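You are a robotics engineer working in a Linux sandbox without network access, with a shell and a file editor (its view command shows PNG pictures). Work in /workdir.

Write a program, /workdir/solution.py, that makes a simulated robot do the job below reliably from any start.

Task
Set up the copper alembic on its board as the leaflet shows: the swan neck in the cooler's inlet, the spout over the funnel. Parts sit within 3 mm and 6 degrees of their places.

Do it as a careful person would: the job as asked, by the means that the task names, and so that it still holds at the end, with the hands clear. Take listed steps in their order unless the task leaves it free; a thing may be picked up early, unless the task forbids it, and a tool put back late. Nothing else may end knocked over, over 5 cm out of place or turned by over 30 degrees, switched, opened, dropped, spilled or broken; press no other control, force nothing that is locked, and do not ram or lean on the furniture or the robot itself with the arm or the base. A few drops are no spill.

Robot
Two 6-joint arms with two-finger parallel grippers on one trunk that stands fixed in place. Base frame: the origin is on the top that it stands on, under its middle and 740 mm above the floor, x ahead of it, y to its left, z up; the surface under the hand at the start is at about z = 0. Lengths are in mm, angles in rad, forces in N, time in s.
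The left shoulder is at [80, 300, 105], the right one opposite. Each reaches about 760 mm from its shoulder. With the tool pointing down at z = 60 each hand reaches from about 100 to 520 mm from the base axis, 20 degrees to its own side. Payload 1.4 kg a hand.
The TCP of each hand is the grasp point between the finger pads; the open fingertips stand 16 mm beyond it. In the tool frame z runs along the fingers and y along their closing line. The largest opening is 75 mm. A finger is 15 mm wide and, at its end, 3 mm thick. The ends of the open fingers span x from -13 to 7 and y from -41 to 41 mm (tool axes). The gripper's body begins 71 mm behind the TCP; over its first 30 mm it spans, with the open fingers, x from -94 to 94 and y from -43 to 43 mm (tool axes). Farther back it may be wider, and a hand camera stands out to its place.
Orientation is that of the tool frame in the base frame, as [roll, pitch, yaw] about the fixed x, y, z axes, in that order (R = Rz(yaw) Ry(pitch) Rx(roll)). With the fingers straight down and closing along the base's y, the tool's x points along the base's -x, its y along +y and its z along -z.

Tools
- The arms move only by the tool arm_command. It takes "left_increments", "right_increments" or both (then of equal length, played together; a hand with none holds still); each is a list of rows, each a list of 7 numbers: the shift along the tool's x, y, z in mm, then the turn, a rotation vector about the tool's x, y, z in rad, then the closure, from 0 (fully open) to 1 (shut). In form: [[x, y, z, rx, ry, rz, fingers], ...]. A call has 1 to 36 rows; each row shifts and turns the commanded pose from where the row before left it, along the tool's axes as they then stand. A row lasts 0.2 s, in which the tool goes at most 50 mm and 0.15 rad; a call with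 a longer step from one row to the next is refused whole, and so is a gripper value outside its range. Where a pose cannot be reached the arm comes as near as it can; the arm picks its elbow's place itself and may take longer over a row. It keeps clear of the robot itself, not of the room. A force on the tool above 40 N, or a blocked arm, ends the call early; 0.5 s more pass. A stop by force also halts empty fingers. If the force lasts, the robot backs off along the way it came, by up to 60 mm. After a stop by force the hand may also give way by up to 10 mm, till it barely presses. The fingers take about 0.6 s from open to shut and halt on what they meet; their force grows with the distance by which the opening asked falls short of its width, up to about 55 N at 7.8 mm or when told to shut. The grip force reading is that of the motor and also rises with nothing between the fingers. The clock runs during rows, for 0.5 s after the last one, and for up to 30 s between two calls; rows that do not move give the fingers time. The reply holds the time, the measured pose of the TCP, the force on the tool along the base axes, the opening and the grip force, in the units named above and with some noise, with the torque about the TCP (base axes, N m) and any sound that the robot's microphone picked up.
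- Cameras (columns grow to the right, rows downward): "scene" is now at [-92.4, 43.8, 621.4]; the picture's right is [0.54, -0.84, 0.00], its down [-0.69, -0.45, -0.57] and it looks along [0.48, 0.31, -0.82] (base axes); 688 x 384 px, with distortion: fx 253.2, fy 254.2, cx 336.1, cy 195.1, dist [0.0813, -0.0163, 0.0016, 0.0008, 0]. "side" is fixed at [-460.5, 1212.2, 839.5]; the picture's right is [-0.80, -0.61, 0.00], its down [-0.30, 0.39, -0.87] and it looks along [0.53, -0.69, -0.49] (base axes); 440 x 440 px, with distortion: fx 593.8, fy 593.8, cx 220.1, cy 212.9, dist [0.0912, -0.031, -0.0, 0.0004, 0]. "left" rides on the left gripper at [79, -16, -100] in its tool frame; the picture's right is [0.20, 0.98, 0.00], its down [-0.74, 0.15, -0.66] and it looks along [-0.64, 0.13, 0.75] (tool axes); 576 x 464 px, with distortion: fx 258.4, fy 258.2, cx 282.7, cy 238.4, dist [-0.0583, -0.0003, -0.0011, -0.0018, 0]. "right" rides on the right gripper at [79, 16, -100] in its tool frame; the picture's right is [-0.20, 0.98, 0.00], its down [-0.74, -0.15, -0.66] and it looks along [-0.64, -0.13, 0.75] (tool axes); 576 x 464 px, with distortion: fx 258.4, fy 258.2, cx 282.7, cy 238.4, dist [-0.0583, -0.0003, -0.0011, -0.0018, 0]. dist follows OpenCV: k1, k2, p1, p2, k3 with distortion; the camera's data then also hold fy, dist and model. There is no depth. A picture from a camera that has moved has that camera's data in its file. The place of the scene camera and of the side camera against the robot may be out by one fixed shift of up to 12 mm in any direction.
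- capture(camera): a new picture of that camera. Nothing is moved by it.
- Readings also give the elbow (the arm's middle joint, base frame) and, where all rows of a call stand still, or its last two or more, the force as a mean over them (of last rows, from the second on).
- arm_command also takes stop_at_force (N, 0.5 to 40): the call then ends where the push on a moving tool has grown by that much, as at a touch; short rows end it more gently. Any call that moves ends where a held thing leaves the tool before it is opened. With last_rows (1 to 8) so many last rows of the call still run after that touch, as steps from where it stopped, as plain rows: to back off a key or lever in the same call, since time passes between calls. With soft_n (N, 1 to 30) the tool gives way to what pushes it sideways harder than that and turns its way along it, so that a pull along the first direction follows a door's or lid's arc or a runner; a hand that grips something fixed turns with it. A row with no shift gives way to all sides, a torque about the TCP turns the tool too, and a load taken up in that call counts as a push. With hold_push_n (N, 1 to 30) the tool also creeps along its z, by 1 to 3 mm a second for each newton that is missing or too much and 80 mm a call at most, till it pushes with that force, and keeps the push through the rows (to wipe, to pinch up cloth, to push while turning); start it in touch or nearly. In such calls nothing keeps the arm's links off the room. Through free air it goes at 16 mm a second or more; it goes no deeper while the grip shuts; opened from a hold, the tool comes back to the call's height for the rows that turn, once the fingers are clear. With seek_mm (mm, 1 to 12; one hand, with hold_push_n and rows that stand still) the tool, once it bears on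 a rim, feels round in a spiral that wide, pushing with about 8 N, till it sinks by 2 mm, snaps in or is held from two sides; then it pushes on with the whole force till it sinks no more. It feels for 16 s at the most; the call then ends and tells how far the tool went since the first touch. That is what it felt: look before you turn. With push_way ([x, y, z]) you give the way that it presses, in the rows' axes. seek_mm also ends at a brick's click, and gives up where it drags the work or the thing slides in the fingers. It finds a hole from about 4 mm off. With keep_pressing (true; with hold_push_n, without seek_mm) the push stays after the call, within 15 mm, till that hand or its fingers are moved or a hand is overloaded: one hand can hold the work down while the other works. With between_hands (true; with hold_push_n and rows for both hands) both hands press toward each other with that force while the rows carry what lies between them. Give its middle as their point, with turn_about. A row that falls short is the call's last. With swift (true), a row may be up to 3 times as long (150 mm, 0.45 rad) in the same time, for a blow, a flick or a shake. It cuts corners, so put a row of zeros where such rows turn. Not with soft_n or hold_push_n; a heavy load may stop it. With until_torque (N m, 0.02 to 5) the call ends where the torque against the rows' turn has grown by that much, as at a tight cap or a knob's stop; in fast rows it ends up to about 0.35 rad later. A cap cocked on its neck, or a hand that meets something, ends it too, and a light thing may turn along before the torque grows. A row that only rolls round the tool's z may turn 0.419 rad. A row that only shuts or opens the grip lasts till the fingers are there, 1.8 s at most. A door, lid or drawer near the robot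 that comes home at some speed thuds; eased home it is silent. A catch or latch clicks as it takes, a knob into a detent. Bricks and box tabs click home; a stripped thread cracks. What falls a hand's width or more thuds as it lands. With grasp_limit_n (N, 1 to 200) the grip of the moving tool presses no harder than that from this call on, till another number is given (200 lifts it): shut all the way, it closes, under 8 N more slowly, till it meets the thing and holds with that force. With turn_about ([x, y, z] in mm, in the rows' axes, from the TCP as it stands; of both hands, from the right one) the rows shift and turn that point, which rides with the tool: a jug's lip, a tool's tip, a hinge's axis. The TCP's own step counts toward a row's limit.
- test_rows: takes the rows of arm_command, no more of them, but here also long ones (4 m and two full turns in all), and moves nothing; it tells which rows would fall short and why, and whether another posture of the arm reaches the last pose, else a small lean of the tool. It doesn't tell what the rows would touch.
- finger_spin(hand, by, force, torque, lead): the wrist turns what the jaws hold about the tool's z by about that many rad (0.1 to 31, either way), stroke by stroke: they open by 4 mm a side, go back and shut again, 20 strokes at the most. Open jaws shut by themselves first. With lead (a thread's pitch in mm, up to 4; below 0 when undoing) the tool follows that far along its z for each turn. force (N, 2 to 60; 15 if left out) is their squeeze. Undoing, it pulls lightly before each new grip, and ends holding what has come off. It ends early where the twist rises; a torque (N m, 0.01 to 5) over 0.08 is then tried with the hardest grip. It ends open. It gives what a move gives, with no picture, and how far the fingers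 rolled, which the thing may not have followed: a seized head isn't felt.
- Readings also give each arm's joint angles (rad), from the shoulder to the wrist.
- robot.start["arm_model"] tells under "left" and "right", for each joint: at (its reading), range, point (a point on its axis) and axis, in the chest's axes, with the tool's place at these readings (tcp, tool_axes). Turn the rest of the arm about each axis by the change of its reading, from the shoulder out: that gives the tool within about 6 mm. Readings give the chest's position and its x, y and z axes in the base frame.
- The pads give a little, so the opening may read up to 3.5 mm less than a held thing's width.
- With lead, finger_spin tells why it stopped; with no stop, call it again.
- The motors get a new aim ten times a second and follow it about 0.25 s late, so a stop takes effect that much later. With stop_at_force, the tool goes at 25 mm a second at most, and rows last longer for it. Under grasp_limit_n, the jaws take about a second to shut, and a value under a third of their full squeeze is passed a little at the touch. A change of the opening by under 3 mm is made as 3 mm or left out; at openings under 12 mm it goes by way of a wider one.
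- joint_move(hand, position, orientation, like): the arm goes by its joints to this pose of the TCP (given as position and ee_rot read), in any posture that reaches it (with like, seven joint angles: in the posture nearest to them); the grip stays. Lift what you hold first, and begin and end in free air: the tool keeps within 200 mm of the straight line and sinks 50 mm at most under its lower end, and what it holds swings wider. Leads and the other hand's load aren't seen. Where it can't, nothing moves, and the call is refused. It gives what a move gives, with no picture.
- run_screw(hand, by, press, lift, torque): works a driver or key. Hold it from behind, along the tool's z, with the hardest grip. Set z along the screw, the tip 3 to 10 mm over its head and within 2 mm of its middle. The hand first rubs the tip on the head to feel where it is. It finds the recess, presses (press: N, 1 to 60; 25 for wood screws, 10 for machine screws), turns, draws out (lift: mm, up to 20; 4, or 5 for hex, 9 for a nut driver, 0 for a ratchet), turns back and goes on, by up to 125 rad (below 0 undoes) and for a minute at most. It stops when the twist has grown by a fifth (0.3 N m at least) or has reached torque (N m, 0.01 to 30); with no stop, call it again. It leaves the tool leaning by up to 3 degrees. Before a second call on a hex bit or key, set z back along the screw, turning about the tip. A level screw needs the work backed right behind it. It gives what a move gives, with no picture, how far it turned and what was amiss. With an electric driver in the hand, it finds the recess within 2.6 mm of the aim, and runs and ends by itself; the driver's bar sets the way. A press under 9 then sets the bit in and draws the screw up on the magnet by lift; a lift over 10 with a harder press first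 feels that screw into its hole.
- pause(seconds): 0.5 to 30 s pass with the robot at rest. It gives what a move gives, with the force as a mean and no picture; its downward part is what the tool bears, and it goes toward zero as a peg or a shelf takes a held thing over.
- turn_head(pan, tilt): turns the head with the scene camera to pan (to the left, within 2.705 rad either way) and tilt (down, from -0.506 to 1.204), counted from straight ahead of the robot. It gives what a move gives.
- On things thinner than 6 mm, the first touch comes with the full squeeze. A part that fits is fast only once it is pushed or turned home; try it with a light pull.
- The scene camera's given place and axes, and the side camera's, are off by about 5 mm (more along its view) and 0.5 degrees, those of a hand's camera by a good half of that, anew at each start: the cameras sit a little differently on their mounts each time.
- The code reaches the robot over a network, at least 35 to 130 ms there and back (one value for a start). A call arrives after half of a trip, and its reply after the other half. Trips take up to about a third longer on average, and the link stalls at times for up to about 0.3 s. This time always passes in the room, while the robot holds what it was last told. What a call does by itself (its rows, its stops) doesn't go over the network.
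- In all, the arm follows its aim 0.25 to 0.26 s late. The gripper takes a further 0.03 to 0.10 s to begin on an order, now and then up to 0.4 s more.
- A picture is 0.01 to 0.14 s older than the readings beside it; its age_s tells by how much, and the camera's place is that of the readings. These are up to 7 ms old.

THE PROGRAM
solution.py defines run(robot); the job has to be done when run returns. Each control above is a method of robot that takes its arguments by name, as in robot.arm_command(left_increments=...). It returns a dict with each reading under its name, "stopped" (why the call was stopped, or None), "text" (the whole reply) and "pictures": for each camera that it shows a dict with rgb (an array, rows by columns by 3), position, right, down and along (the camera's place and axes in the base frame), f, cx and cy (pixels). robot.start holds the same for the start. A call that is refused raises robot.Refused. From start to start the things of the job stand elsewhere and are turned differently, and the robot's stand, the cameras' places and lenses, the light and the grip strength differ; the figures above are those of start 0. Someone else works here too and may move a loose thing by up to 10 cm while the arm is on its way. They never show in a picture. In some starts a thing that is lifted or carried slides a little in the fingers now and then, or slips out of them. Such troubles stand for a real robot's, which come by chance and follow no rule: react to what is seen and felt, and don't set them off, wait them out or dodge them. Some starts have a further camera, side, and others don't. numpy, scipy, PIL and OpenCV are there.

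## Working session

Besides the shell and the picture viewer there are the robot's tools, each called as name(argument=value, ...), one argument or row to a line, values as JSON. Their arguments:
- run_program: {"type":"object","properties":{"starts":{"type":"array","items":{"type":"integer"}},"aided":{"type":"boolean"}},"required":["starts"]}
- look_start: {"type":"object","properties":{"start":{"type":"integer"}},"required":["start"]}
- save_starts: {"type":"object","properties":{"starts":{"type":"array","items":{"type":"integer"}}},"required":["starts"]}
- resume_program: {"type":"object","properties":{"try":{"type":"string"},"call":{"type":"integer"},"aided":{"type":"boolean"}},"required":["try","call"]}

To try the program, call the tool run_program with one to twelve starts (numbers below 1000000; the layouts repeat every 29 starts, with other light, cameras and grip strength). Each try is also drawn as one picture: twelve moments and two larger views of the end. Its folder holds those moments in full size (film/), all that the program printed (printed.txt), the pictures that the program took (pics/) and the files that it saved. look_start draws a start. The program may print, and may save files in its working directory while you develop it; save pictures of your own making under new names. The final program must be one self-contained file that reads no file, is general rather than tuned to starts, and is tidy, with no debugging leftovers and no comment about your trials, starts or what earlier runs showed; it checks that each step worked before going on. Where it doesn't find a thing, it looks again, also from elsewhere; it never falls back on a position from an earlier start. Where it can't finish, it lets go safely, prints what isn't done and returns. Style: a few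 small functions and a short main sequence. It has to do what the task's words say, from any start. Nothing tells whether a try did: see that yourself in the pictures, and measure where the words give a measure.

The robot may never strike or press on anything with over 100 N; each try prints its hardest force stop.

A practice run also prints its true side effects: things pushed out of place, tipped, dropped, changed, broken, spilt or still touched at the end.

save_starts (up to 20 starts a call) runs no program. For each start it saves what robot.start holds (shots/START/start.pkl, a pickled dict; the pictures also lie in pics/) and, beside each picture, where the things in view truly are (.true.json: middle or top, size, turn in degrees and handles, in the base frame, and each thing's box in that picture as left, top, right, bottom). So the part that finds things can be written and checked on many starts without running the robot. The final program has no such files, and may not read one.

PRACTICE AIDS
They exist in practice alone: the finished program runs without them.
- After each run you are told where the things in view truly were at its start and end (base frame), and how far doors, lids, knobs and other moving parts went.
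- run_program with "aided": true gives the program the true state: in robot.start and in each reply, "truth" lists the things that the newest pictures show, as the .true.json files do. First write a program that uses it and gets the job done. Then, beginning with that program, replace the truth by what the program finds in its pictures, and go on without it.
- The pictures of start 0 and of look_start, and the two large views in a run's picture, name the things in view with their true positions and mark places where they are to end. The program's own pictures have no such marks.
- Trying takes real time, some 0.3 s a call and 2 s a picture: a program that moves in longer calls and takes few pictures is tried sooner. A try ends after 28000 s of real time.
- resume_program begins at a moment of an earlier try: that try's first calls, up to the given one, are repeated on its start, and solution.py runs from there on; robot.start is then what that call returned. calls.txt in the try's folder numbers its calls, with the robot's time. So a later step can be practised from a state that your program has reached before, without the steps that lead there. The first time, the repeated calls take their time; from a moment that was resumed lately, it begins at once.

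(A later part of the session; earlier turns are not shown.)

```bash
cd /workdir; cat src/08_bench.py src/09_find.py
```

```text
# ---------------------------------------------------------------- what is known of the things, and looking at them

STANDING = np.array([1, 1, .001, .0002, .0002, .012])
SEATED = np.array([.7, .7, .5, .008, .008, .02])
HELD = np.array([.8, .5, .8, .012, .025, .012])
SLIDING = np.array([2, .4, 2, .01, .04, .01])
CONVINCING = .36


class Missing(Trouble):
    """A thing is not where it was last seen."""

    def __init__(self, thing):
        super().__init__(f'the {thing.name} is not seen')
        self.thing = thing


class Thing:
    """Something on the table. Its place is on the table, on another thing or in a hand, or None while it is not known."""

    def __init__(self, name):
        self.name, self.kind, self.body = name, KINDS[name], KINDS[name].body
        self.place = self.wander = self.pivot = self.origin = None
        self.alarms = 0

    def chain(self, state):
        return state[self].chain(state)

    def put(self, estimate, parent, T, doubt, wander, pivot=np.eye(4)):
        """Gives it a new place; `wander` is how far it may shift there between two looks."""
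        self.place, self.wander, self.pivot = Place(estimate, parent, T, doubt, pivot), wander, pivot


@dataclass
class Shot:
    """A picture, its camera and moment, and the robot as (body, pose in the camera's frame) pairs."""
    picture: Picture
    camera: Place
    moment: Moment
    robot: list

    @property
    def pose(self):
        return self.camera.chain(self.moment.state)[0]


class Bench:
    def __init__(self, robot):
        self.robot, self.readings, self.estimate = robot, dict(robot.start), Estimate()
        self.things, self.floor = {name: Thing(name) for name in KINDS}, 0.
        self.arms = [Arm(self, hand) for hand in SIDE]
        head = Head(self.estimate, None, np.eye(4), [7] * 3 + [1e-4] * 3)
        self.camera, self.moment = Place(self.estimate, head, np.eye(4), [4, 4, 7] + [.008] * 3), None

    def order(self, control, **arguments):
        try:
            self.readings, self.moment = getattr(self.robot, control)(**arguments), None
        except self.robot.Refused as refusal:
            raise Blocked(str(refusal)) from refusal

    def known(self):
        return [thing for thing in self.things.values() if thing.place]

    def other(self, arm):
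        return self.arms[arm is self.arms[0]]

    def state(self):
        return {arm.hand: arm.q for arm in self.arms} | {thing: thing.place for thing in self.known()}

    def pose(self, thing):
        return thing.chain(self.state())[0]

    def bodies(self, *left_out):
        state = self.state()
        return [(thing.body, thing.chain(state)[0]) for thing in self.known() if thing not in left_out]

    def obstacles(self, arm, *left_out):
        return self.bodies(*left_out) + self.other(arm).bodies(self.other(arm).q)

    def robot_from(self, camera, arm=None):
        """The robot as it hides things from a camera at this pose, the scene camera or an arm's."""
        own = [(body, inv(arm.camera.local())) for body in (fingers(round(arm.width, 1)), PALM)] if arm else []
        rest = TRUNK + [part for other in self.arms if other is not arm for part in other.bodies(other.q)]
        return own + [(body, inv(camera) @ T) for body, T in rest if arm or body is not POST]

    def shoot(self, arm=None):
        name, camera = (arm.hand, arm.camera) if arm else ('scene', self.camera)
        picture = Picture(self.robot.capture(camera=name)['pictures'][name])
        if not self.moment:
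            self.moment = Moment(self.state())
            self.estimate.moments.append(self.moment)
            self.estimate.solve()
        self.moment.state.update(self.state() if arm else self.state() | {'head': picture.given})
        return Shot(picture, camera, self.moment, self.robot_from(camera.chain(self.moment.state)[0], arm))

    def hiding(self, shot, *left_out):
        """What may hide a thing in a shot, as (body, pose in the camera's frame) pairs."""
        back = inv(shot.pose)
        return shot.robot + [(body, back @ T) for body, T in self.bodies(*left_out)]

    def learn_mount(self, arm, shot):
        """Finds how the camera sits on the hand from the outlines of the open fingers."""
        def usable(edges):
            return (edges[:, RIM] > 0) & (edges[:, 2] > -35) & (np.abs(edges[:, TANGENT][:, 2]) > .3)

        expected, slope = shot.moment.relative(arm.camera, arm.tool)
        match = track(shot.picture, fingers(OPENING), expected, slope @ self.estimate.covariance @ slope.T, usable=usable)
        if match.quality > .5:
            shot.moment.sightings.append((arm.camera, arm.tool, match.T, tempered(match, fingers(OPENING)) / 4))
            self.estimate.solve()

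    def match(self, shot, thing, slip=1):
        """A thing's fit to a shot, with the pose at which it was expected there and that pose's covariance."""
        expected, slope = shot.moment.relative(shot.camera, thing)
        covariance = slope @ self.estimate.covariance @ slope.T
        swing = adjoint(expected @ thing.pivot) * thing.wander * slip
        return track(shot.picture, thing.body, expected, 2 * covariance + swing @ swing.T, self.hiding(shot, thing)), expected, covariance

    def bears_out(self, shot, thing, match):
        """Whether a fit shows that the thing is there; for a thing with faint edges its colour counts too."""
        return match.quality > CONVINCING or (thing.kind.mirrors and match.quality > .15
                                              and Colours(shot, self.hiding(shot, thing)).share(thing.body, match.T) > .55)

    def sight(self, shot, thing, slip=1):
        """Takes a thing's fit to a shot into the estimate; False if it is not there, None if it is not in view."""
        match, expected, covariance = self.match(shot, thing, slip)
        if match.count < 25 or not self.bears_out(shot, thing, match):
            return None if match.count < 25 else False
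        information = tempered(match, thing.body) / (1 if match.quality > CONVINCING else 16)
        surprise = to_twist(match.T @ inv(expected))
        if surprise @ np.linalg.solve(np.eye(6) + information @ covariance, information) @ surprise > 25:
            thing.put(self.estimate, thing.place.parent, thing.place.local(), 2 * slip * thing.wander, thing.wander, thing.pivot)
            shot.moment.state[thing] = thing.place
        shot.moment.sightings.append((shot.camera, thing, match.T, information))
        self.estimate.solve()
        return True

    def look(self, arms, things):
        """Looks at things with these arms' cameras; raises if one that they should show is not there."""
        shots = [self.shoot(arm) for arm in arms]
        for thing in things:
            for slip in (1, 5):
                seen = [self.sight(shot, thing, slip) for shot in shots]
                if any(seen) or False not in seen:
                    break
            else:
                raise Missing(thing)

    def head_shot(self, pan):
        self.order('turn_head', pan=float(pan), tilt=.9)
        return self.shoot()

    def review(self, point):
        """Turns the scene camera toward a point; raises if a loose thing on the table is not at its place."""
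        shot = self.head_shot(np.arctan2(point[1], point[0] + 400))
        for thing in self.known():
            if not (thing.place.parent or thing.kind.facing or thing.alarms > 1):
                match = self.match(shot, thing)[0]
                if match.count > 22 and not self.bears_out(shot, thing, match):
                    thing.alarms += 1
                    raise Missing(thing)

    def view(self, arm, points, reach, unlike=(), ignored=(), avoided=()):
        """Brings an arm's camera to where it sees these points well, from a direction unlike the given ones."""
        count, middle, mount = 4000, points.mean(0), arm.camera.local()
        turns = aim(arm.bearing(middle) + RANDOM.uniform(-1.4, 1.4, count), RANDOM.uniform(-.2, 1.7, count)) @ spin('z', RANDOM.uniform(-2, 2, count))
        distance = reach * RANDOM.uniform(1, 1.5, count) ** 2
        rays = unit(RANDOM.uniform((-.4, -.55, 1), (.4, -.25, 1), (count, 3))) * distance[:, None]
        poses = shift(*middle) @ turns
        poses[:, :3, 3] = np.einsum('nij,nj->ni', poses[:, :3], np.c_[-apply(mount, rays), np.ones(count)])
        q, cameras = arm.tool.readings(poses), poses @ mount
        ways = unit(cameras[:, :3, 3] - middle)
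        novelty = np.min([np.sqrt(1 - (ways @ way) ** 2) for way in unlike] + [np.ones(count)], axis=0)
        merit = (slack(q) > .12) * novelty * np.sqrt(reach / distance) * np.clip(ways[:, 2] + .5, 0, 1)
        usable = np.argsort(-merit)[:min(400, np.count_nonzero(merit))]
        usable = usable[arm.clearance(q[usable], self.obstacles(arm, arm.load) + list(avoided)) > 32][:40]

        def rating(i):
            hiding = self.robot_from(cameras[i], arm) + [(body, inv(cameras[i]) @ T) for body, T in self.bodies(*ignored)]
            return merit[i] * unhidden(apply(inv(cameras[i]), points), hiding, 3).mean() ** 2

        for best in sorted(usable, key=rating, reverse=True)[:3]:
            with suppress(NoWay):
                return arm.travel(q[best])
        raise NoWay('no place from which to look')
# ---------------------------------------------------------------- finding a thing by its colours and its edges

LOOSELY = np.array([3, 3, 1.5, .04, .04, .1])


def turns(kind, count):
    """So many turns about the upright that a thing's symmetry tells apart."""
    return spin('z', np.arange(count) * 2 * np.pi / count / kind.symmetry if kind.symmetry else np.zeros(1))


@dataclass
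class Guess:
    """A pose on the table, its doubt, what it rests on, and by how many edge points the shots speak for it.
    Its fits are (shot's number, pose in that camera's frame) pairs, best first."""
    T: np.ndarray
    doubt: np.ndarray
    parent: Thing = None
    evidence: float = 0.
    fits: tuple = ()


class Search:
    """The search for one thing in some shots."""

    def __init__(self, bench, thing, shots):
        self.bench, self.thing, self.kind, self.shots = bench, thing, thing.kind, shots
        self.rest = bench.things[self.kind.home[0]] if self.kind.home else None
        self.hiding = [bench.hiding(shot, thing) for shot in shots]
        self.colours = [Colours(shot, bench.hiding(shot, thing, self.rest)) for shot in shots]

    def layers(self, height, tones):
        """How much the shots show each of these tones over each cell of the table, at this height."""
        totals, count = np.zeros((len(tones), *FIELD.shape[:2]), 'f4'), 0
        for shot, colours in zip(self.shots, self.colours):
            cells = apply(inv(shot.pose), FIELD[::4, ::4] + (1.5 * CELL, 1.5 * CELL, height))
            pixels, weight = [cv2.resize(grid.astype('f4'), FIELD.shape[1::-1]) for grid in (shot.picture.project(cells), norm(cells) ** -2)]
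            images = [np.float32(1 - .7 * colours.covered), *map(colours.image, tones)]
            shown, *values = [cv2.remap(image, pixels, None, cv2.INTER_LINEAR) for image in images]
            totals, count = totals + np.array(values) * weight * shown, count + weight * shown
        return dict(zip(tones, (totals + 3e-8) / (count + 1e-7)))

    def by_colour(self, stances):
        """Poses in these stances anywhere round the board at which the shots show the thing's colours, best first."""
        def share(stance, points, tones):
            cells = np.round(apply(stance, points) / (CELL, CELL, 8)).astype(int)
            return sum(np.roll(layers(z)[tone], (-x, -y), (0, 1)) for (x, y, z), tone in zip(cells, tones)) / len(cells)

        layers = cache(lambda z: self.layers(8 * z, {tone for _, tones in probes(self.thing.body) for tone in tones}))
        best, which, board = np.zeros(FIELD.shape[:2], 'f4'), np.zeros(FIELD.shape[:2], int), self.bench.things['board']
        for i, stance in enumerate(stances):
            own, filled, around = [share(stance, *probe) for probe in probes(self.thing.body)]
            score = (own + .1 * filled) * filled ** 2 * around
            best, which = np.maximum(best, score), np.where(score > best, i, which)
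        if board.place:
            best *= np.abs(FIELD[..., 1] - self.bench.pose(board)[1, 3]) < self.kind.stray
        peaks = np.argwhere((best == cv2.dilate(best, np.ones((7, 7)))) & (best > .005))
        return [shift(*FIELD[x, y]) @ stances[which[x, y]] for x, y in sorted(peaks, key=lambda peak: -best[tuple(peak)])]

    def has_room(self, T):
        carried = [other for other in self.bench.known() if other.place.parent is self.thing]
        points = apply(T, probes(self.thing.body)[0][0])
        taken = gaps(points[:, None], np.zeros(1), self.bench.bodies(self.thing, self.rest, *carried) + TRUNK, -np.inf) < -2
        return (taken | (points[:, 0] < FIELD[0, 0, 0]) | (points[:, 0] > FIELD[-1, 0, 0])).mean() < .1

    def guesses(self):
        kind, reach = self.kind, min(20, 3 + self.thing.body.radius / 8)
        found = [Guess(self.bench.pose(self.thing), 3 * self.thing.wander, self.thing.place.parent)] if self.thing.place else []
        if self.rest and self.rest.place:
            homes = self.bench.pose(self.rest) @ spin('z', np.array([0, np.pi])) @ kind.home[1]
            found += [Guess(T, LOOSELY, self.rest) for T in homes if self.has_room(T)]
        count = int(np.clip(kind.body.radius, 36, 72)) // max(kind.symmetry, 1)
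        steps = spin('z', np.linspace(-.16, .16, 5)) if kind.facing else turns(kind, count)
        for stance in kind.stances:
            doubt = np.r_[reach, reach, (4, .05, .05) if lean(stance) else STANDING[2:5], .04 if kind.facing else .12]
            found += [Guess(T, doubt) for T in islice(filter(self.has_room, self.by_colour(steps @ stance)), (6 if kind.support else 10) // len(kind.stances))]
        return found

    def fit(self, i, guess):
        """The evidence of one shot for a guess, and the pose that it shows."""
        shot, body = self.shots[i], self.thing.body
        camera, slope = shot.camera.chain(shot.moment.state)
        slope, swing = adjoint(inv(camera)) @ slope, adjoint(inv(camera) @ guess.T) * guess.doubt
        covariance = 2 * slope @ self.bench.estimate.covariance @ slope.T + swing @ swing.T
        match = track(shot.picture, body, inv(camera) @ guess.T, covariance, self.hiding[i])
        return match.count * (match.quality * min(1, 2.5 * self.colours[i].share(body, match.T)) - .3), i, match.T

    def weigh(self, guess):
        """The guess with the evidence of the shots that show most of it, moved to where the best of them shows it."""
        def size(i):
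            points = apply(inv(self.shots[i].pose) @ guess.T, self.thing.body.skin[::7])
            columns, rows = self.shots[i].picture.project(points[self.shots[i].picture.shows(points)]).astype(int).T
            return (~self.colours[i].covered[rows, columns]).sum() / norm(points.mean(0))

        chosen = sorted(range(len(self.shots)), key=size, reverse=True)[:4]
        fits = sorted((self.fit(i, guess) for i in chosen), key=lambda fit: -fit[0])
        moved = to_twist(inv(guess.T) @ self.shots[fits[0][1]].pose @ fits[0][2]) * (guess.doubt > .01)
        return Guess(guess.T @ to_pose(moved), guess.doubt, guess.parent, sum(fit[0] for fit in fits), [fit[1:] for fit in fits if fit[0] > 0])

    def truly_turned(self, guess):
        """The guess in the turn that the shape's details bear out, and no surer than that turn is."""
        body, count = self.thing.body, self.kind.twins
        details = Body(*[shape for shape in body.shapes if not isinstance(shape, Lathe)])

        def evidence(turn, i, seen):
            T = seen @ spin('z', heading(inv(self.shots[i].pose @ seen) @ guess.T)) @ turn
            swing = adjoint(T) * (1, 1, .5, 0, 0, .025)
            match = track(self.shots[i].picture, details, T, swing @ swing.T, self.hiding[i] + [(body, T)])
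            return match.count * (match.quality - .3)

        scores = np.array([sum(evidence(turn, *fit) for fit in guess.fits) for turn in turns(self.kind, count)])
        rival = scores[np.abs(wrap(np.arange(count) - scores.argmax(), count)) > 4 * (count > 8)].max()
        return replace(guess, T=guess.T @ turns(self.kind, count)[scores.argmax()], evidence=min(guess.evidence, 5 * (scores.max() - rival)))

    def best(self):
        guess = max(map(self.weigh, self.guesses()), key=lambda guess: guess.evidence, default=Guess(None, None))
        return self.truly_turned(guess) if self.kind.twins > 1 and guess.fits else guess

    def least_seen(self):
        """The free spot round the board that the shots show worst."""
        board = self.bench.things['board']
        spots = RANDOM.uniform((40, -450, 25), (520, 450, 25), (400, 3)) + (0, self.bench.pose(board)[1, 3] if board.place else 0, 0)
        spots, seen = spots[gaps(spots[:, None], np.zeros(1), self.bench.bodies() + TRUNK, -np.inf) > 22], 0
        for shot, hiding in zip(self.shots, self.hiding):
            points = apply(inv(shot.pose), spots)
            seen += shot.picture.shows(points) * unhidden(points, hiding, 10) / norm(points) ** 2
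        return spots[seen.argmin()]

    def accept(self, guess):
        bench, thing, T = self.bench, self.thing, guess.T
        thing.put(bench.estimate, guess.parent, inv(bench.pose(guess.parent)) @ T if guess.parent else T,
                  np.r_[guess.doubt[:5], .06], STANDING if guess.doubt[2] < .1 else SEATED)
        for shot in (self.shots[i] for i, _ in guess.fits):
            shot.moment.sightings = [sighting for sighting in shot.moment.sightings if sighting[1] is not thing]
            shot.moment.state.update({other: other.place for other in (thing, guess.parent) if other})
            bench.sight(shot, thing)
```

```bash
cd /workdir; cat src/10_plan.py src/11_handle.py src/12_task.py
```

```text
# ---------------------------------------------------------------- choosing a grasp

TILTS, TURNS = np.radians(np.r_[-14:42:7, 42:63:3.5, 63:99:7]), 36
PAD = np.array([-2.5, 0, 3])
STANDOFF, RETREAT = 45., 26.


@dataclass
class Plan:
    """An arm, its grip and grasp, the part's turn about its own axis at the goal, and the spare spot if that is the goal."""
    merit: float
    arm: Arm
    grip: Grip
    grasp: np.ndarray
    turn: float
    spot: np.ndarray


def seat_of(bench, thing):
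    """A part's place: on its support as that stands, drawn a little toward its true place, and turned as the board is."""
    board, kind, true = bench.pose(bench.things['board']), thing.kind, np.zeros(3)
    position = apply(bench.pose(bench.things[kind.support]), kind.seat)
    while kind.support:
        true, kind = true + kind.seat, KINDS[kind.support]
    pull = (apply(board, true) - position) * (1, 1, 0)
    return pose(board[:3, :3], position + unit(pull) * min(norm(pull), .5))


class Grasps:
    """An arm's poses in a part's frame, a row for each grip and tilt and a column for each turn about the part's axis."""

    def __init__(self, bench, arm, thing, grips, poses):
        self.bench, self.arm, self.thing, self.grips = bench, arm, thing, grips
        self.poses = spin('z', np.arange(TURNS) * 2 * np.pi / TURNS) @ np.array(poses)[:, None]
        self.free = np.ones(self.poses.shape[:2], bool)

    @classmethod
    def possible(cls, bench, arm, thing):
        """All grasps that the part's own shape leaves room for. One turn points straight from the arm to the seat."""
        seat = seat_of(bench, thing)
        straight = spin('z', arm.bearing(seat[:3, 3]) - heading(seat))
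        rows = [(grip, straight @ shift(0, grip.y, grip.z) @ aim(0., tilt) @ shift(*-PAD)) for grip in thing.kind.grips for tilt in TILTS]
        grasps = cls(bench, arm, thing, *zip(*rows))
        for grip, poses, free in zip(grasps.grips, grasps.poses, grasps.free):
            for width, back in ((grip.width + 8, 0), (grip.opening, 0), (grip.opening, 14), (grip.opening, 28)):
                balls = hand_balls(arm.hand, round(width))
                points = apply(poses[:TURNS if thing.kind.symmetry else 1] @ shift(z=-back), balls[:, :3])
                free &= (thing.body.distance(points, 36) - balls[:, 3]).min(-1) > 1
        return grasps

    def merits(self, T, rise, standoff):
        """How good each grasp is for taking or leaving the part at pose T; 0 if it is impossible."""
        tools, obstacles, merit = T @ self.poses, self.bench.bodies(self.thing), np.zeros(self.free.shape)
        q = self.arm.tool.readings(np.array([tools, tools @ shift(z=-standoff), shift(z=rise) @ tools]))
        room = slack(q).min(0)
        for grip in set(self.grips):
            good = self.free & (room > .04) & np.array([[other is grip] for other in self.grips])
            if good.any():
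                gap = self.arm.clearance(q[:, good].reshape(-1, 6), obstacles, grip.opening).reshape(3, -1)
                gap = np.min([gap[0], gap[1] - 2, gap[2] - 2], axis=0)
                awkward = .5 * np.abs(lean(tools[good] @ spin('y', np.pi)) - .45) + .15 * norm(q[0, good, 4:] - (np.pi / 2, 0))
                merit[good] = grip.merit * (gap > 2) * np.sqrt(np.clip(gap / 22, 0, 1) * np.minimum(room[good] / .3, 1)) * np.exp(-awkward)
        return merit

    def pairing(self, taking, leaving, spot=None):
        """The grasp that serves best at both ends."""
        steps = range(0, TURNS, TURNS // (self.thing.kind.symmetry or TURNS))
        merit = np.array([np.sqrt(taking * np.roll(leaving, -step, -1)) for step in steps])
        step, row, column = np.unravel_index(merit.argmax(), merit.shape)
        return Plan(merit.max(), self.arm, self.grips[row], self.poses[row, column], steps[step] * 2 * np.pi / TURNS, spot)


def spare_spots(bench, thing):
    """Poses in which a part could stand free on the table, between the other things."""
    spread = [bench.pose(other)[1, 3] for other in bench.known() if other.kind.support] + [-250, 100]
    x, y = RANDOM.uniform(140, 480, 300), RANDOM.uniform(min(spread), max(spread), 300)
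    poses = np.array([shift(*spot) for spot in zip(x, y)]) @ spin('z', RANDOM.uniform(-np.pi, np.pi, 300)) @ thing.kind.stances[0]
    shadow = apply(poses, thing.body.skin) * (1, 1, 0) + (0, 0, 15)
    return list(poses[gaps(shadow, np.zeros(1), bench.bodies(thing) + TRUNK, -np.inf) > 28])


def plan_carry(bench, thing, earlier=None):
    """The best way to bring a part to its seat, or else to a spot from which there is a good way.
    With the earlier plan, the part is in that plan's hand."""
    def rated(choices, *where):
        return [grasps.merits(*where) for grasps in choices]

    def best(choices, taking, leaving, spot=None):
        return max((grasps.pairing(*ends, spot) for grasps, *ends in zip(choices, taking, leaving)), key=lambda plan: plan.merit)

    later, goal = [Grasps.possible(bench, arm, thing) for arm in bench.arms], (seat_of(bench, thing), thing.kind.depth + 7, RETREAT)
    now = [Grasps(bench, earlier.arm, thing, [earlier.grip], [inv(thing.place.local())])] if earlier else later
    here = [np.eye(1, TURNS)] if earlier else rated(now, bench.pose(thing), thing.kind.depth + 14, STANDOFF)
    seat = rated(later, *goal)
    plan, bound = best(now, here, rated(now, *goal) if earlier else seat), .55 * (np.max(here) * np.max(seat)) ** .25
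    enough = .3 * bound if earlier else .8 * bound
    spots = [earlier.spot] if earlier and earlier.spot is not None else []
    for spot in spots + (spare_spots(bench, thing)[:30] if thing.kind.stances else []):
        if plan.merit >= enough:
            break
        there = rated(later, spot, 30, STANDOFF)
        first = best(now, here, rated(now, spot, 30, RETREAT) if earlier else there, spot)
        first.merit = .55 * np.sqrt(first.merit * best(later, there, seat).merit)
        plan = max(plan, first, key=lambda plan: plan.merit)
    if not plan.merit:
        raise NoWay(f'no grasp brings the {thing.name} to its place')
    return plan
# ---------------------------------------------------------------- taking a part and setting it down

def approach(bench, thing, plan):
    """Brings the open fingers round a part, looking at it on the way."""
    arm, planned = plan.arm, bench.pose(thing)

    def tool(back):
        return bench.pose(thing) @ plan.grasp @ shift(z=-back)

    arm.set_fingers(plan.grip.opening)
    farther = arm.tool.readings(np.array([tool(STANDOFF + extra) for extra in (20, 40, 60)]))
    free = (slack(farther) > .08) & (arm.clearance(farther, bench.obstacles(arm)) > 12)
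    arm.travel(arm.tool.readings(tool(STANDOFF + 20 * free.cumprod().sum())))
    bench.review(planned[:3, 3])
    for back in (STANDOFF, 20, 0)[not free[0]:]:
        bench.look([arm], [thing])
        if norm(apply(bench.pose(thing), thing.body.middle) - apply(planned, thing.body.middle)) > 10:
            raise Trouble(f'the {thing.name} needs another grasp')
        arm.glide(tool(back), 7)
        arm.settle(tool(back), .8 + back / 20, [PAD])


def take(bench, thing, plan):
    arm, pad = plan.arm, shift(*PAD)
    approach(bench, thing, plan)
    offset = to_twist(inv(arm.pose @ pad) @ bench.pose(thing) @ plan.grasp @ pad) * (1, 0, 1, 0, 1, 1)
    arm.set_fingers(0, grasp_limit_n=thing.kind.squeeze)
    if abs(arm.width + 1 - plan.grip.width) > 4.5:
        arm.set_fingers(plan.grip.opening)
        raise Missing(thing)
    arm.load, thing.origin = thing, bench.pose(thing)
    thing.put(bench.estimate, arm.tool, pad @ to_pose(offset) @ inv(plan.grasp @ pad), HELD, SLIDING, plan.grasp @ pad)
    arm.glide(shift(z=thing.kind.depth + 14) @ arm.pose, 5)
    bench.look([arm], [thing])


class Landing:
    """A held part on its way down to its seat, or to a spot on the table."""

    def __init__(self, bench, plan):
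        self.bench, self.plan, self.arm, self.thing = bench, plan, plan.arm, plan.arm.load
        self.support = bench.things[self.thing.kind.support] if plan.spot is None else None
        self.depth, self.watchers = self.thing.kind.depth, [self.arm]

    def goal(self):
        return (seat_of(self.bench, self.thing) if self.support else self.plan.spot) @ spin('z', self.plan.turn)

    def tool(self, height):
        return shift(z=height) @ self.goal() @ inv(self.thing.place.local())

    def feet(self):
        return apply(self.thing.place.local(), self.thing.kind.feet)

    def offset(self):
        """How far the part's feet are to the side of their places, and how high above them."""
        error = apply(self.arm.pose, self.feet()) - apply(self.tool(0), self.feet())
        return norm(error[:, :2]).max(), error[:, 2].mean()

    def look(self):
        below = [self.bench.things['board'], self.support] if self.support else []
        self.bench.look(self.watchers, dict.fromkeys(below + [self.thing]))

    def call_watcher(self):
        """Has the other hand's camera look on from the side, if it can get there."""
        watcher, body = self.bench.other(self.arm), self.thing.body
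        foot = body.skin[body.skin[:, 2] < self.depth + 12]
        points = apply(shift(z=self.depth) @ self.goal(), foot[::1 + len(foot) // 30])
        own_way = unit(self.arm.camera.chain(self.bench.state())[0][:3, 3] - points.mean(0))
        stops = self.arm.tool.readings(np.array([self.tool(0), self.tool(0) @ shift(z=-RETREAT)]))
        with suppress(NoWay):
            self.bench.view(watcher, points, 130 + np.ptp(points, axis=0).max() / 2, [own_way], [self.thing, self.support],
                            [part for q in stops for part in self.arm.bodies(q)])
            self.watchers.append(watcher)

    def lower(self, target):
        """Goes down to this height in short steps, and eases off if the part bears on something before."""
        height, lag = self.offset()[1], 0.
        while height > target + .4 and lag < 3.5:
            step = min(height - target, 2.5 if height > self.depth - 3 else 5)
            self.arm.glide(shift(z=-step) @ between(self.arm.pose, self.tool(height), 2)[0], 2)
            lag, height = max(0, .9 * lag + step - height + self.offset()[1]), self.offset()[1]
        if lag >= 3.5:
            self.arm.glide(shift(z=lag - 1) @ self.arm.pose)

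    def steer(self):
        """Lines the part up over its place by sight and lowers it in."""
        for attempt in range(10):
            self.look()
            side, height = self.offset()
            if height > self.depth + 8 or (height > self.depth - 2 and side > .7 + attempt / 10):
                self.arm.settle(self.tool(self.depth + 4), .4, self.feet())
            elif height > 3:
                self.lower(1.5)
            else:
                return self.arm.settle(self.tool(.6), .4, self.feet())
        raise Trouble(f'the {self.thing.name} does not go in')

    def let_go(self):
        bench, arm, thing = self.bench, self.arm, self.thing
        local = inv(bench.pose(self.support)) @ bench.pose(thing) if self.support else bench.pose(thing)
        arm.set_fingers(min(OPENING, arm.width + 16))
        thing.put(bench.estimate, self.support, shift(z=-.6) @ local, 2 * SEATED, SEATED)
        arm.load = None
        arm.glide(arm.pose @ shift(z=-RETREAT), 6)


def set_down(bench, plan):
    landing = Landing(bench, plan)
    plan.arm.travel(plan.arm.over(landing.tool(landing.depth + 7)))
    if landing.support:
        landing.call_watcher()
    landing.steer()
    landing.let_go()
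    landing.look()


def back_off(bench, arm):
    """Gets a hand out of a tight place: straight up with a load, else along its fingers."""
    load = arm.load and (arm.load.body, arm.load.place.local())
    if arm.clearance(arm.q[None], bench.obstacles(arm, arm.load), load=load) < 8:
        with suppress(Trouble):
            arm.glide(shift(z=arm.load.kind.depth + 7) @ arm.pose if load else arm.pose @ shift(z=-RETREAT), 5)
# ---------------------------------------------------------------- the job

SEARCH_ORDER = ('other kit', 'pot', 'helmet rest', 'glass rest', 'tripod', 'pillar', 'helmet', 'cooler', 'column', 'sieve',
                'bottle', 'funnel', 'thermometer', 'burner')
OVER_LEAFLET, OVER_PARTS = 270., 160.


def park(bench):
    """Raises both hands out of the way."""
    for arm in sorted(bench.arms, key=lambda arm: arm.load is not None) * 2:
        if norm(arm.q - PARKED) > .15:
            with suppress(NoWay):
                arm.travel(PARKED)


def head_shots(bench):
    return [bench.head_shot(pan) for pan in (-.5, .5, 0)]


def add_hand_shot(bench, shots, arms, spot, reach):
    """Adds a picture of the table round a spot, from a new side, by the first free arm that can take it."""
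    board, earlier = bench.things['board'], [shot.pose[:3, 3] - spot for shot in shots]
    for arm in (arm for arm in arms if not arm.load):
        with suppress(NoWay):
            bench.view(arm, spokes(90, 40) * 90 + (*spot[:2], 30), reach, [unit(way) for way in earlier if norm(way) < 500], bench.known())
            shots.append(bench.shoot(arm))
            if arm.width > OPENING - 1:
                bench.learn_mount(arm, shots[-1])
            if board.place:
                bench.sight(shots[-1], board)
            return


def seek(bench, thing, shots):
    """Finds a thing in the shots, and adds closer ones as long as they leave doubt."""
    bench.floor = OVER_PARTS if bench.things['leaflet'].place else OVER_LEAFLET
    try:
        for attempt in range(7):
            search = Search(bench, thing, shots)
            guess = search.best()
            if guess.evidence > 60 * .75 ** attempt:
                return search.accept(guess)
            spot = guess.T[:3, 3] if guess.fits and attempt != 3 else search.least_seen()
            add_hand_shot(bench, shots, bench.arms[::1 if spot[1] > 0 else -1], spot, 220)
            park(bench)
        raise Missing(thing)
    finally:
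        bench.floor = 0.


def survey(bench):
    """Raises the hands, finds the board, calibrates both arms on it, and finds everything else."""
    for arm in bench.arms:
        arm.travel(np.r_[arm.q[0], PARKED[1:]])
    park(bench)
    shots, board = head_shots(bench), bench.things['board']
    seek(bench, board, shots)
    with suppress(Missing):
        seek(bench, bench.things['leaflet'], shots)
    bench.floor = OVER_PARTS if bench.things['leaflet'].place else OVER_LEAFLET
    for arm in bench.arms:
        for reach in (330, 270):
            add_hand_shot(bench, shots, [arm], bench.pose(board)[:3, 3], reach)
        park(bench)
    for side in (1, -1):
        for x in (170, 420):
            add_hand_shot(bench, shots, bench.arms[::side], np.array([x, bench.pose(board)[1, 3] + 330 * side, 0]), 300)
        park(bench)
    for name in SEARCH_ORDER:
        with suppress(Missing):
            seek(bench, bench.things[name], shots)


def seated(bench, thing):
    if not thing.place or thing.place.parent is not bench.things[thing.kind.support]:
        return False
    error = inv(seat_of(bench, thing)) @ bench.pose(thing)
    turn = wrap(heading(error), 2 * np.pi / thing.kind.symmetry) if thing.kind.symmetry else 0
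    return norm(error[:3, 3]) < 2.5 and max(lean(error), abs(turn)) < .08


def recover(bench, trouble):
    """Clears the hands after something went wrong, and looks for what has moved or fallen."""
    lost = [trouble.thing] if isinstance(trouble, Missing) else []
    for arm in bench.arms:
        if arm.load and arm.width < 3:
            lost.append(arm.load)
            arm.load.put(bench.estimate, None, arm.load.origin, STANDING, STANDING)
            arm.load = None
        back_off(bench, arm)
    park(bench)
    for thing in set(lost) - {arm.load for arm in bench.arms}:
        with suppress(Missing):
            seek(bench, thing, head_shots(bench))


def install(bench, thing):
    """Brings a part to its seat, starting over after whatever goes wrong. A part that will not go there is put back."""
    plan = None
    for attempt in range(10):
        try:
            if not thing.place:
                raise Missing(thing)
            if not (plan and plan.arm.load):
                bench.review(bench.pose(thing)[:3, 3])
                plan = plan_carry(bench, thing)
                take(bench, thing, plan)
            plan = plan_carry(bench, thing, plan)
            set_down(bench, plan)
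            park(bench)
        except Trouble as trouble:
            print(f'{thing.name}: {trouble}')
            recover(bench, trouble)
        if seated(bench, thing):
            return
    if plan and plan.arm.load:
        set_down(bench, replace(plan, spot=thing.origin, turn=0.))
    raise Trouble(f'the {thing.name} could not be seated')


def run(robot):
    bench = Bench(robot)
    try:
        survey(bench)
        for name in ORDER:
            install(bench, bench.things[name])
    except Trouble as trouble:
        print(f'Stopped: {trouble}.')
    with suppress(Trouble):
        park(bench)
    left = [name for name in ORDER if not seated(bench, bench.things[name])]
    print('Not in place: ' + ', '.join(left) if left else 'The alembic is set up.')
```

```bash
cd /workdir; cat dev/watch.py dev/at.py dev/lay.py dev/rep.py dev/pics.py dev/build.py; ls runs/019_start75
```

```text
# dev-only helpers
import pickle,time
np.set_printoptions(suppress=True,linewidth=200,precision=1)
TRUE={'still board':'board','spirit burner':'burner','burner tripod':'tripod','copper pot':'pot','herb sieve':'sieve','herb column':'column','cooler pillar':'pillar','receiver bottle':'bottle','small funnel':'funnel','coil cooler':'cooler','swan neck helmet':'helmet','still thermometer':'thermometer','leaflet':'leaflet','helmet rest':'helmet rest','glass rest':'glass rest'}
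MIDDLE={'cooler':(0,-15.8,50),'helmet':(60,0,26.5)}
def true_poses(truth):
    out={}
    for t in truth or ():
        n=TRUE.get(t['name'])
        if t['name']=='stepped side' and t['tilt']==0: out['other kit']=shift(430,t['centre'][1])
        if n is None or n in out: continue
        if n=='leaflet' and t['centre'][1]>560: continue
        m=MIDDLE.get(n,(0,0,t['size'][2]/2))
        T=shift(*t['centre'])@spin('z',np.radians(t['yaw']))@spin('y',-np.radians(t['tilt'])*(n=='helmet'))@shift(*-np.array(m,float))
        if t['tilt']==0: T[2,3]=t['foot_top_z'][0]+13*(n=='helmet')
        out[n]=T@spin('z',np.pi/2) if n=='leaflet' else T
    return out
class Spy:
    """wraps the robot; logs pictures and keeps the newest truth"""
    def __init__(s,robot): s.r=robot; s.start=robot.start; s.Refused=robot.Refused; s.log=[]; s.last=dict(robot.start); s.truth=true_poses(robot.start.get('truth')); s.tag=''; s.calls=0
    def __getattr__(s,name):
        def call(**k):
            r=getattr(s.r,name)(**k); s.calls+=1
            if r.get('truth'): s.truth.update(true_poses(r['truth']))
            if name=='capture': s.log.append((s.tag,k['camera'],{a:b for a,b in {**s.last,**r}.items() if a not in('text','arm_model')}))
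            else:
                s.last=r;odd=[l for l in r['text'].split('\n') if not l.startswith(('clock','left_','right_','chest','head','truth','left joints','right joints'))]
                if odd and any(odd): print('   [%d %s]'%(s.calls,s.tag),' | '.join(odd)[:260])
            return r
        return call
    def save(s): pickle.dump((s.start,s.log),open('log.pkl','wb'))

import traceback
def show(T): return to_twist(T)*(1,1,1,57.3,57.3,57.3)
TRACE=[]
def note(*a): TRACE.append(' '.join(map(str,a)))
def hook(owner,name,before=None,after=None):
    f=owner[name] if isinstance(owner,dict) else getattr(owner,name)
    def g(*a,**k):
        if before: before(*a)
        r=f(*a,**k)
        if after: after(r,*a)
        return r
    owner.__setitem__(name,g) if isinstance(owner,dict) else setattr(owner,name,g)
_run=run
def run(robot):
    spy=Spy(robot);G=globals();t0=time.time();spy.tag='survey'
    def tag(s): spy.tag=s;note('--',s,'call',spy.calls,'pic',len(spy.log))
    hook(G,'take',lambda b,t,p:(tag('take '+t.name),note('   plan',p.arm.hand,'merit %.2f tilt %.0f'%(p.merit,np.degrees(lean(p.grasp@spin('y',np.pi)))),p.grip,p.spot is not None)))
    hook(G,'set_down',lambda b,p:(tag('put '+p.arm.load.name),note('   plan merit %.2f'%p.merit,p.spot is not None)))
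    hook(G,'recover',lambda b,t:tag('recover %s'%t))
    hook(G,'seek',lambda b,t,s:tag('seek '+t.name))
    hook(Search,'best',None,lambda g,s:note('   guess %.0f'%g.evidence,None if g.T is None else show(g.T)[[0,1,2,5]],'on',g.parent and g.parent.name))
    hook(Landing,'look',None,lambda r,s:s.arm.load and note('   side %.2f height %.2f'%s.offset(),len(s.watchers)))
    hook(Landing,'let_go',lambda s:note('   release side %.2f height %.2f'%s.offset(),'force',s.bench.readings[s.arm.hand+'_wrist_force']))
    def matched(r,b,shot,t,slip=1):
        if r[0].count>20 and (r[0].quality<.42 or slip>1): note('      weak',t.name,'%d %.2f'%(r[0].count,r[0].quality),'slip',slip,'pic',len(spy.log))
    hook(Bench,'match',None,matched)
    def done(r,b,t):
        tr=spy.truth;note('   DONE',t.name,'est',show(inv(seat_of(b,t))@b.pose(t))[:5],'true',(inv(tr['board'])@tr[t.name])[:3,3] if t.name in tr and 'board' in tr else '','%.0fs'%(time.time()-t0),'unknowns',b.estimate.used)
    hook(G,'install',None,done)
    try: _run(spy)
    except Exception: print(traceback.format_exc()[-900:])
    finally:
        print('calls',spy.calls,'pics',len(spy.log),'%.0fs'%(time.time()-t0));open('trace.txt','w').write('\n'.join(TRACE)+'\n');spy.save()
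"""helpers: a bench at a logged picture, things at their true poses"""
import sys; sys.path.insert(0,'/workdir/dev')
from rep import *
LOGS={}
def load(run):
    if run not in LOGS: LOGS.clear();LOGS[run]=pickle.load(open(f'/workdir/runs/{run}/log.pkl','rb'))
    return LOGS[run]
def at(run,i):
    st,log=load(run);f=Fake(st);b=Bench(f);truth=true_poses(st.get('truth'))
    for t,c,r in log[:i+1]: truth.update(true_poses(r.get('truth')))
    for n,T in truth.items(): b.things[n].put(b.estimate,None,T,STANDING,STANDING)
    b.readings=f.now=log[i][2];arm={a.hand:a for a in b.arms}.get(log[i][1])
    return b,b.shoot(arm)
import sys; sys.path.insert(0,'/workdir/dev')
from rep import *
tr=pickle.load(open('/workdir/truth.pkl','rb'))
def layout(s,upto=None):
    st=pickle.load(open(f'/workdir/shots/{s}/start.pkl','rb'));b=Bench(Fake(st))
    for a in b.arms:
        T=links(a.hand,PARKED)[5];b.readings[a.hand+'_position']=T[:3,3];b.readings[a.hand+'_ee_rot']=Rotation.from_matrix(T[:3,:3]).as_euler('xyz')
    P=true_poses([d[s] for d in tr.values() if s in d]);y=P['board'][1,3]
    P.setdefault('leaflet',shift(590,y+20));P.setdefault('other kit',shift(430,round((y+500)/50)*50+15))
    d=P['thermometer'][:3,3]-P['funnel'][:3,3];P.setdefault('glass rest',shift(*(P['funnel'][:2,3]+d[:2]/2))@spin('z',np.arctan2(d[1],d[0])))
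    P.setdefault('helmet rest',shift(*P['pillar'][:2,3])@spin('z',heading(P['pillar']))@shift(-55))
    for n,T in P.items(): b.things[n].put(b.estimate,None,T,STANDING,STANDING)
    for n in ORDER[:ORDER.index(upto)] if upto else (): t=b.things[n];t.put(b.estimate,None,seat_of(b,t),STANDING,STANDING)
    return b
import sys,pickle,os; sys.path.insert(0,'/workdir/dev')
from sol import *; from sheet import *
exec(open('/workdir/dev/aid.py').read())
class Fake:
    def __init__(s,st): s.start=st
    def capture(s,camera): return s.now
def draw(im,pic,body,T,k,col=(0,255,255),others=(),off=(0,0),sp=2.):
    e=outline(pic,body,T,others,sp)
    for u in pic.project(apply(T,e[:,POINT])): cv2.circle(im,tuple(((u-off+.5)*k-.5).round().astype(int)),0,col,-1)
def crop(pic,body,T,size=400,others=(),tag='',over=True,pad=1.15,gamma=1):
    u=pic.project(apply(T,body.skin));lo,hi=u.min(0),u.max(0);c=(lo+hi)/2;r=(hi-lo).max()/2*pad+4;k=size/(2*r);off=c-r
    im=cv2.warpAffine(pic.rgb,np.array([[k,0,(.5-off[0])*k-.5],[0,k,(.5-off[1])*k-.5]]),(size,size),flags=cv2.INTER_CUBIC)
    if gamma!=1: im=(255*(im/255)**gamma).astype('u1')
    if over: draw(im,pic,body,T,k,others=others,off=off,sp=max(.8,4/k))
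    return lab(im[::-1,::-1],tag)
SEATZ=dict(burner=15,tripod=11,pot=83,sieve=159,column=166,pillar=9,bottle=15,funnel=55,cooler=113,helmet=214,thermometer=248)
def replay(path):
    """calibrates on the board and the seated parts; returns the views with their poses"""
    st,log=pickle.load(open(path,'rb'));f=Fake(st);b=Bench(f);arms={a.hand:a for a in b.arms};truth=true_poses(st['truth']);views=[];seated=[];B=b.things['board']
    for i,(tag,cam,r) in enumerate(log):
        truth.update(true_poses(r.get('truth')))
        if cam not in arms: continue
        if not B.place: B.put(b.estimate,None,truth['board'],STANDING,STANDING*.01)
        n=tag.split()[-1];a=arms[cam];b.readings=f.now=r;b.moment=None
        now=[m for m in ORDER[:ORDER.index(n)]] if n in ORDER else []
        if n in ORDER and tag.startswith('put') and r['left_grip_force']<3 and r['right_grip_force']<3 and abs(truth[n][2,3]-SEATZ[n])<1: now.append(n)
        for m in now:
            if m not in seated:
                seated.append(m);L=inv(truth['board'])@truth[m];L[2,3]=SEATZ[m];b.things[m].put(b.estimate,B,L,np.array([1,1,.01,1e-4,1e-4,.02]),STANDING*.01)
        if not tag.startswith(('put','board')): continue
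        shot=b.shoot(a)
        if n in ORDER and n not in now: shot.robot.append((KINDS[n].body,inv(shot.pose)@truth[n]))
        if tag=='board': b.learn_mount(a,shot)
        seen=[m for m in ['board']+now if b.sight(shot,b.things[m])]
        if len(seen)>1: views.append(dict(i=i,tag=tag,data=r['pictures'][cam],T=shot.moment.relative(a.camera,B)[0],others={m:b.hiding(shot,b.things[m]) for m in seen}))
    return views,{m:b.things[m].place.local() for m in seated}
def elev(v): 
    e=inv(v['T'])[:3,3]-KINDS[v['tag']].body.middle; return np.degrees(np.arcsin(unit(e)[2]))
def wcrop(pic,body,T,others,size=400,tag='',gamma=.8):
    u=pic.project(apply(T,body.skin));lo,hi=u.min(0),u.max(0);c=(lo+hi)/2;r=(hi-lo).max()/2*1.12+4;k=size/(2*r);off=c-r
    im=cv2.warpAffine(pic.rgb,np.array([[k,0,(.5-off[0])*k-.5],[0,k,(.5-off[1])*k-.5]]),(size,size),flags=cv2.INTER_CUBIC);im=(255*(im/255)**gamma).astype('u1')
    E=outline(pic,body,T,others,max(1,6/k))
    if len(E):
        uv,n,J=linearise(pic,E,T);y,w=nearest_crossing(*pic.crossings(uv,n,3),np.zeros(len(E)),.6)
        for p,ww in zip(uv,w): cv2.circle(im,tuple(((p-off+.5)*k-.5).round().astype(int)),1,(0,255,0) if ww>.4 else (255,255,0) if ww>.15 else (255,0,255),-1)
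    return lab(im[::-1,::-1],tag)
def bodies(o): return [(KINDS[x].body if isinstance(x,str) else x,T) for x,T in o]
def show(T): return to_twist(T)*(1,1,1,57.3,57.3,57.3)
"""python dev/pics.py RUN tagprefix [cols] [scale] [first:last]: contact sheet of logged pictures"""
import sys,pickle; sys.path.insert(0,'/workdir/dev')
from sheet import *
st,log=pickle.load(open(f'/workdir/runs/{sys.argv[1]}/log.pkl','rb'))
ims=[lab(r['pictures'][c]['rgb'][::-1,::-1] if c in('left','right') else r['pictures'][c]['rgb'],f'{i} {t} {c}') for i,(t,c,r) in enumerate(log) if any(t.startswith(p) for p in sys.argv[2].split(','))]
if len(sys.argv)>5: ims=ims[slice(*[int(x) if x else None for x in sys.argv[5].split(':')])]
sheet(ims,int(sys.argv[3]) if len(sys.argv)>3 else 4,'/tmp/a.png',float(sys.argv[4]) if len(sys.argv)>4 else .7)
"""python dev/build.py [extra.py]: joins src/*.py into dev/sol.py; solution.py = that (+ extra dev file)."""
import sys,glob
text='\n\n'.join(open(f).read().rstrip('\n')+'\n' for f in sorted(glob.glob('/workdir/src/[0-9]*.py')))
open('/workdir/dev/sol.py','w').write(text)
if len(sys.argv)>1 and sys.argv[1]!='-':
    open('/workdir/solution.py','w').write(text+''.join('\n\n'+open(f).read() for f in sys.argv[1:] if f!='final'))
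calls.txt
film
film.png
log.pkl
pics
printed.txt
solution.py
trace.txt
```

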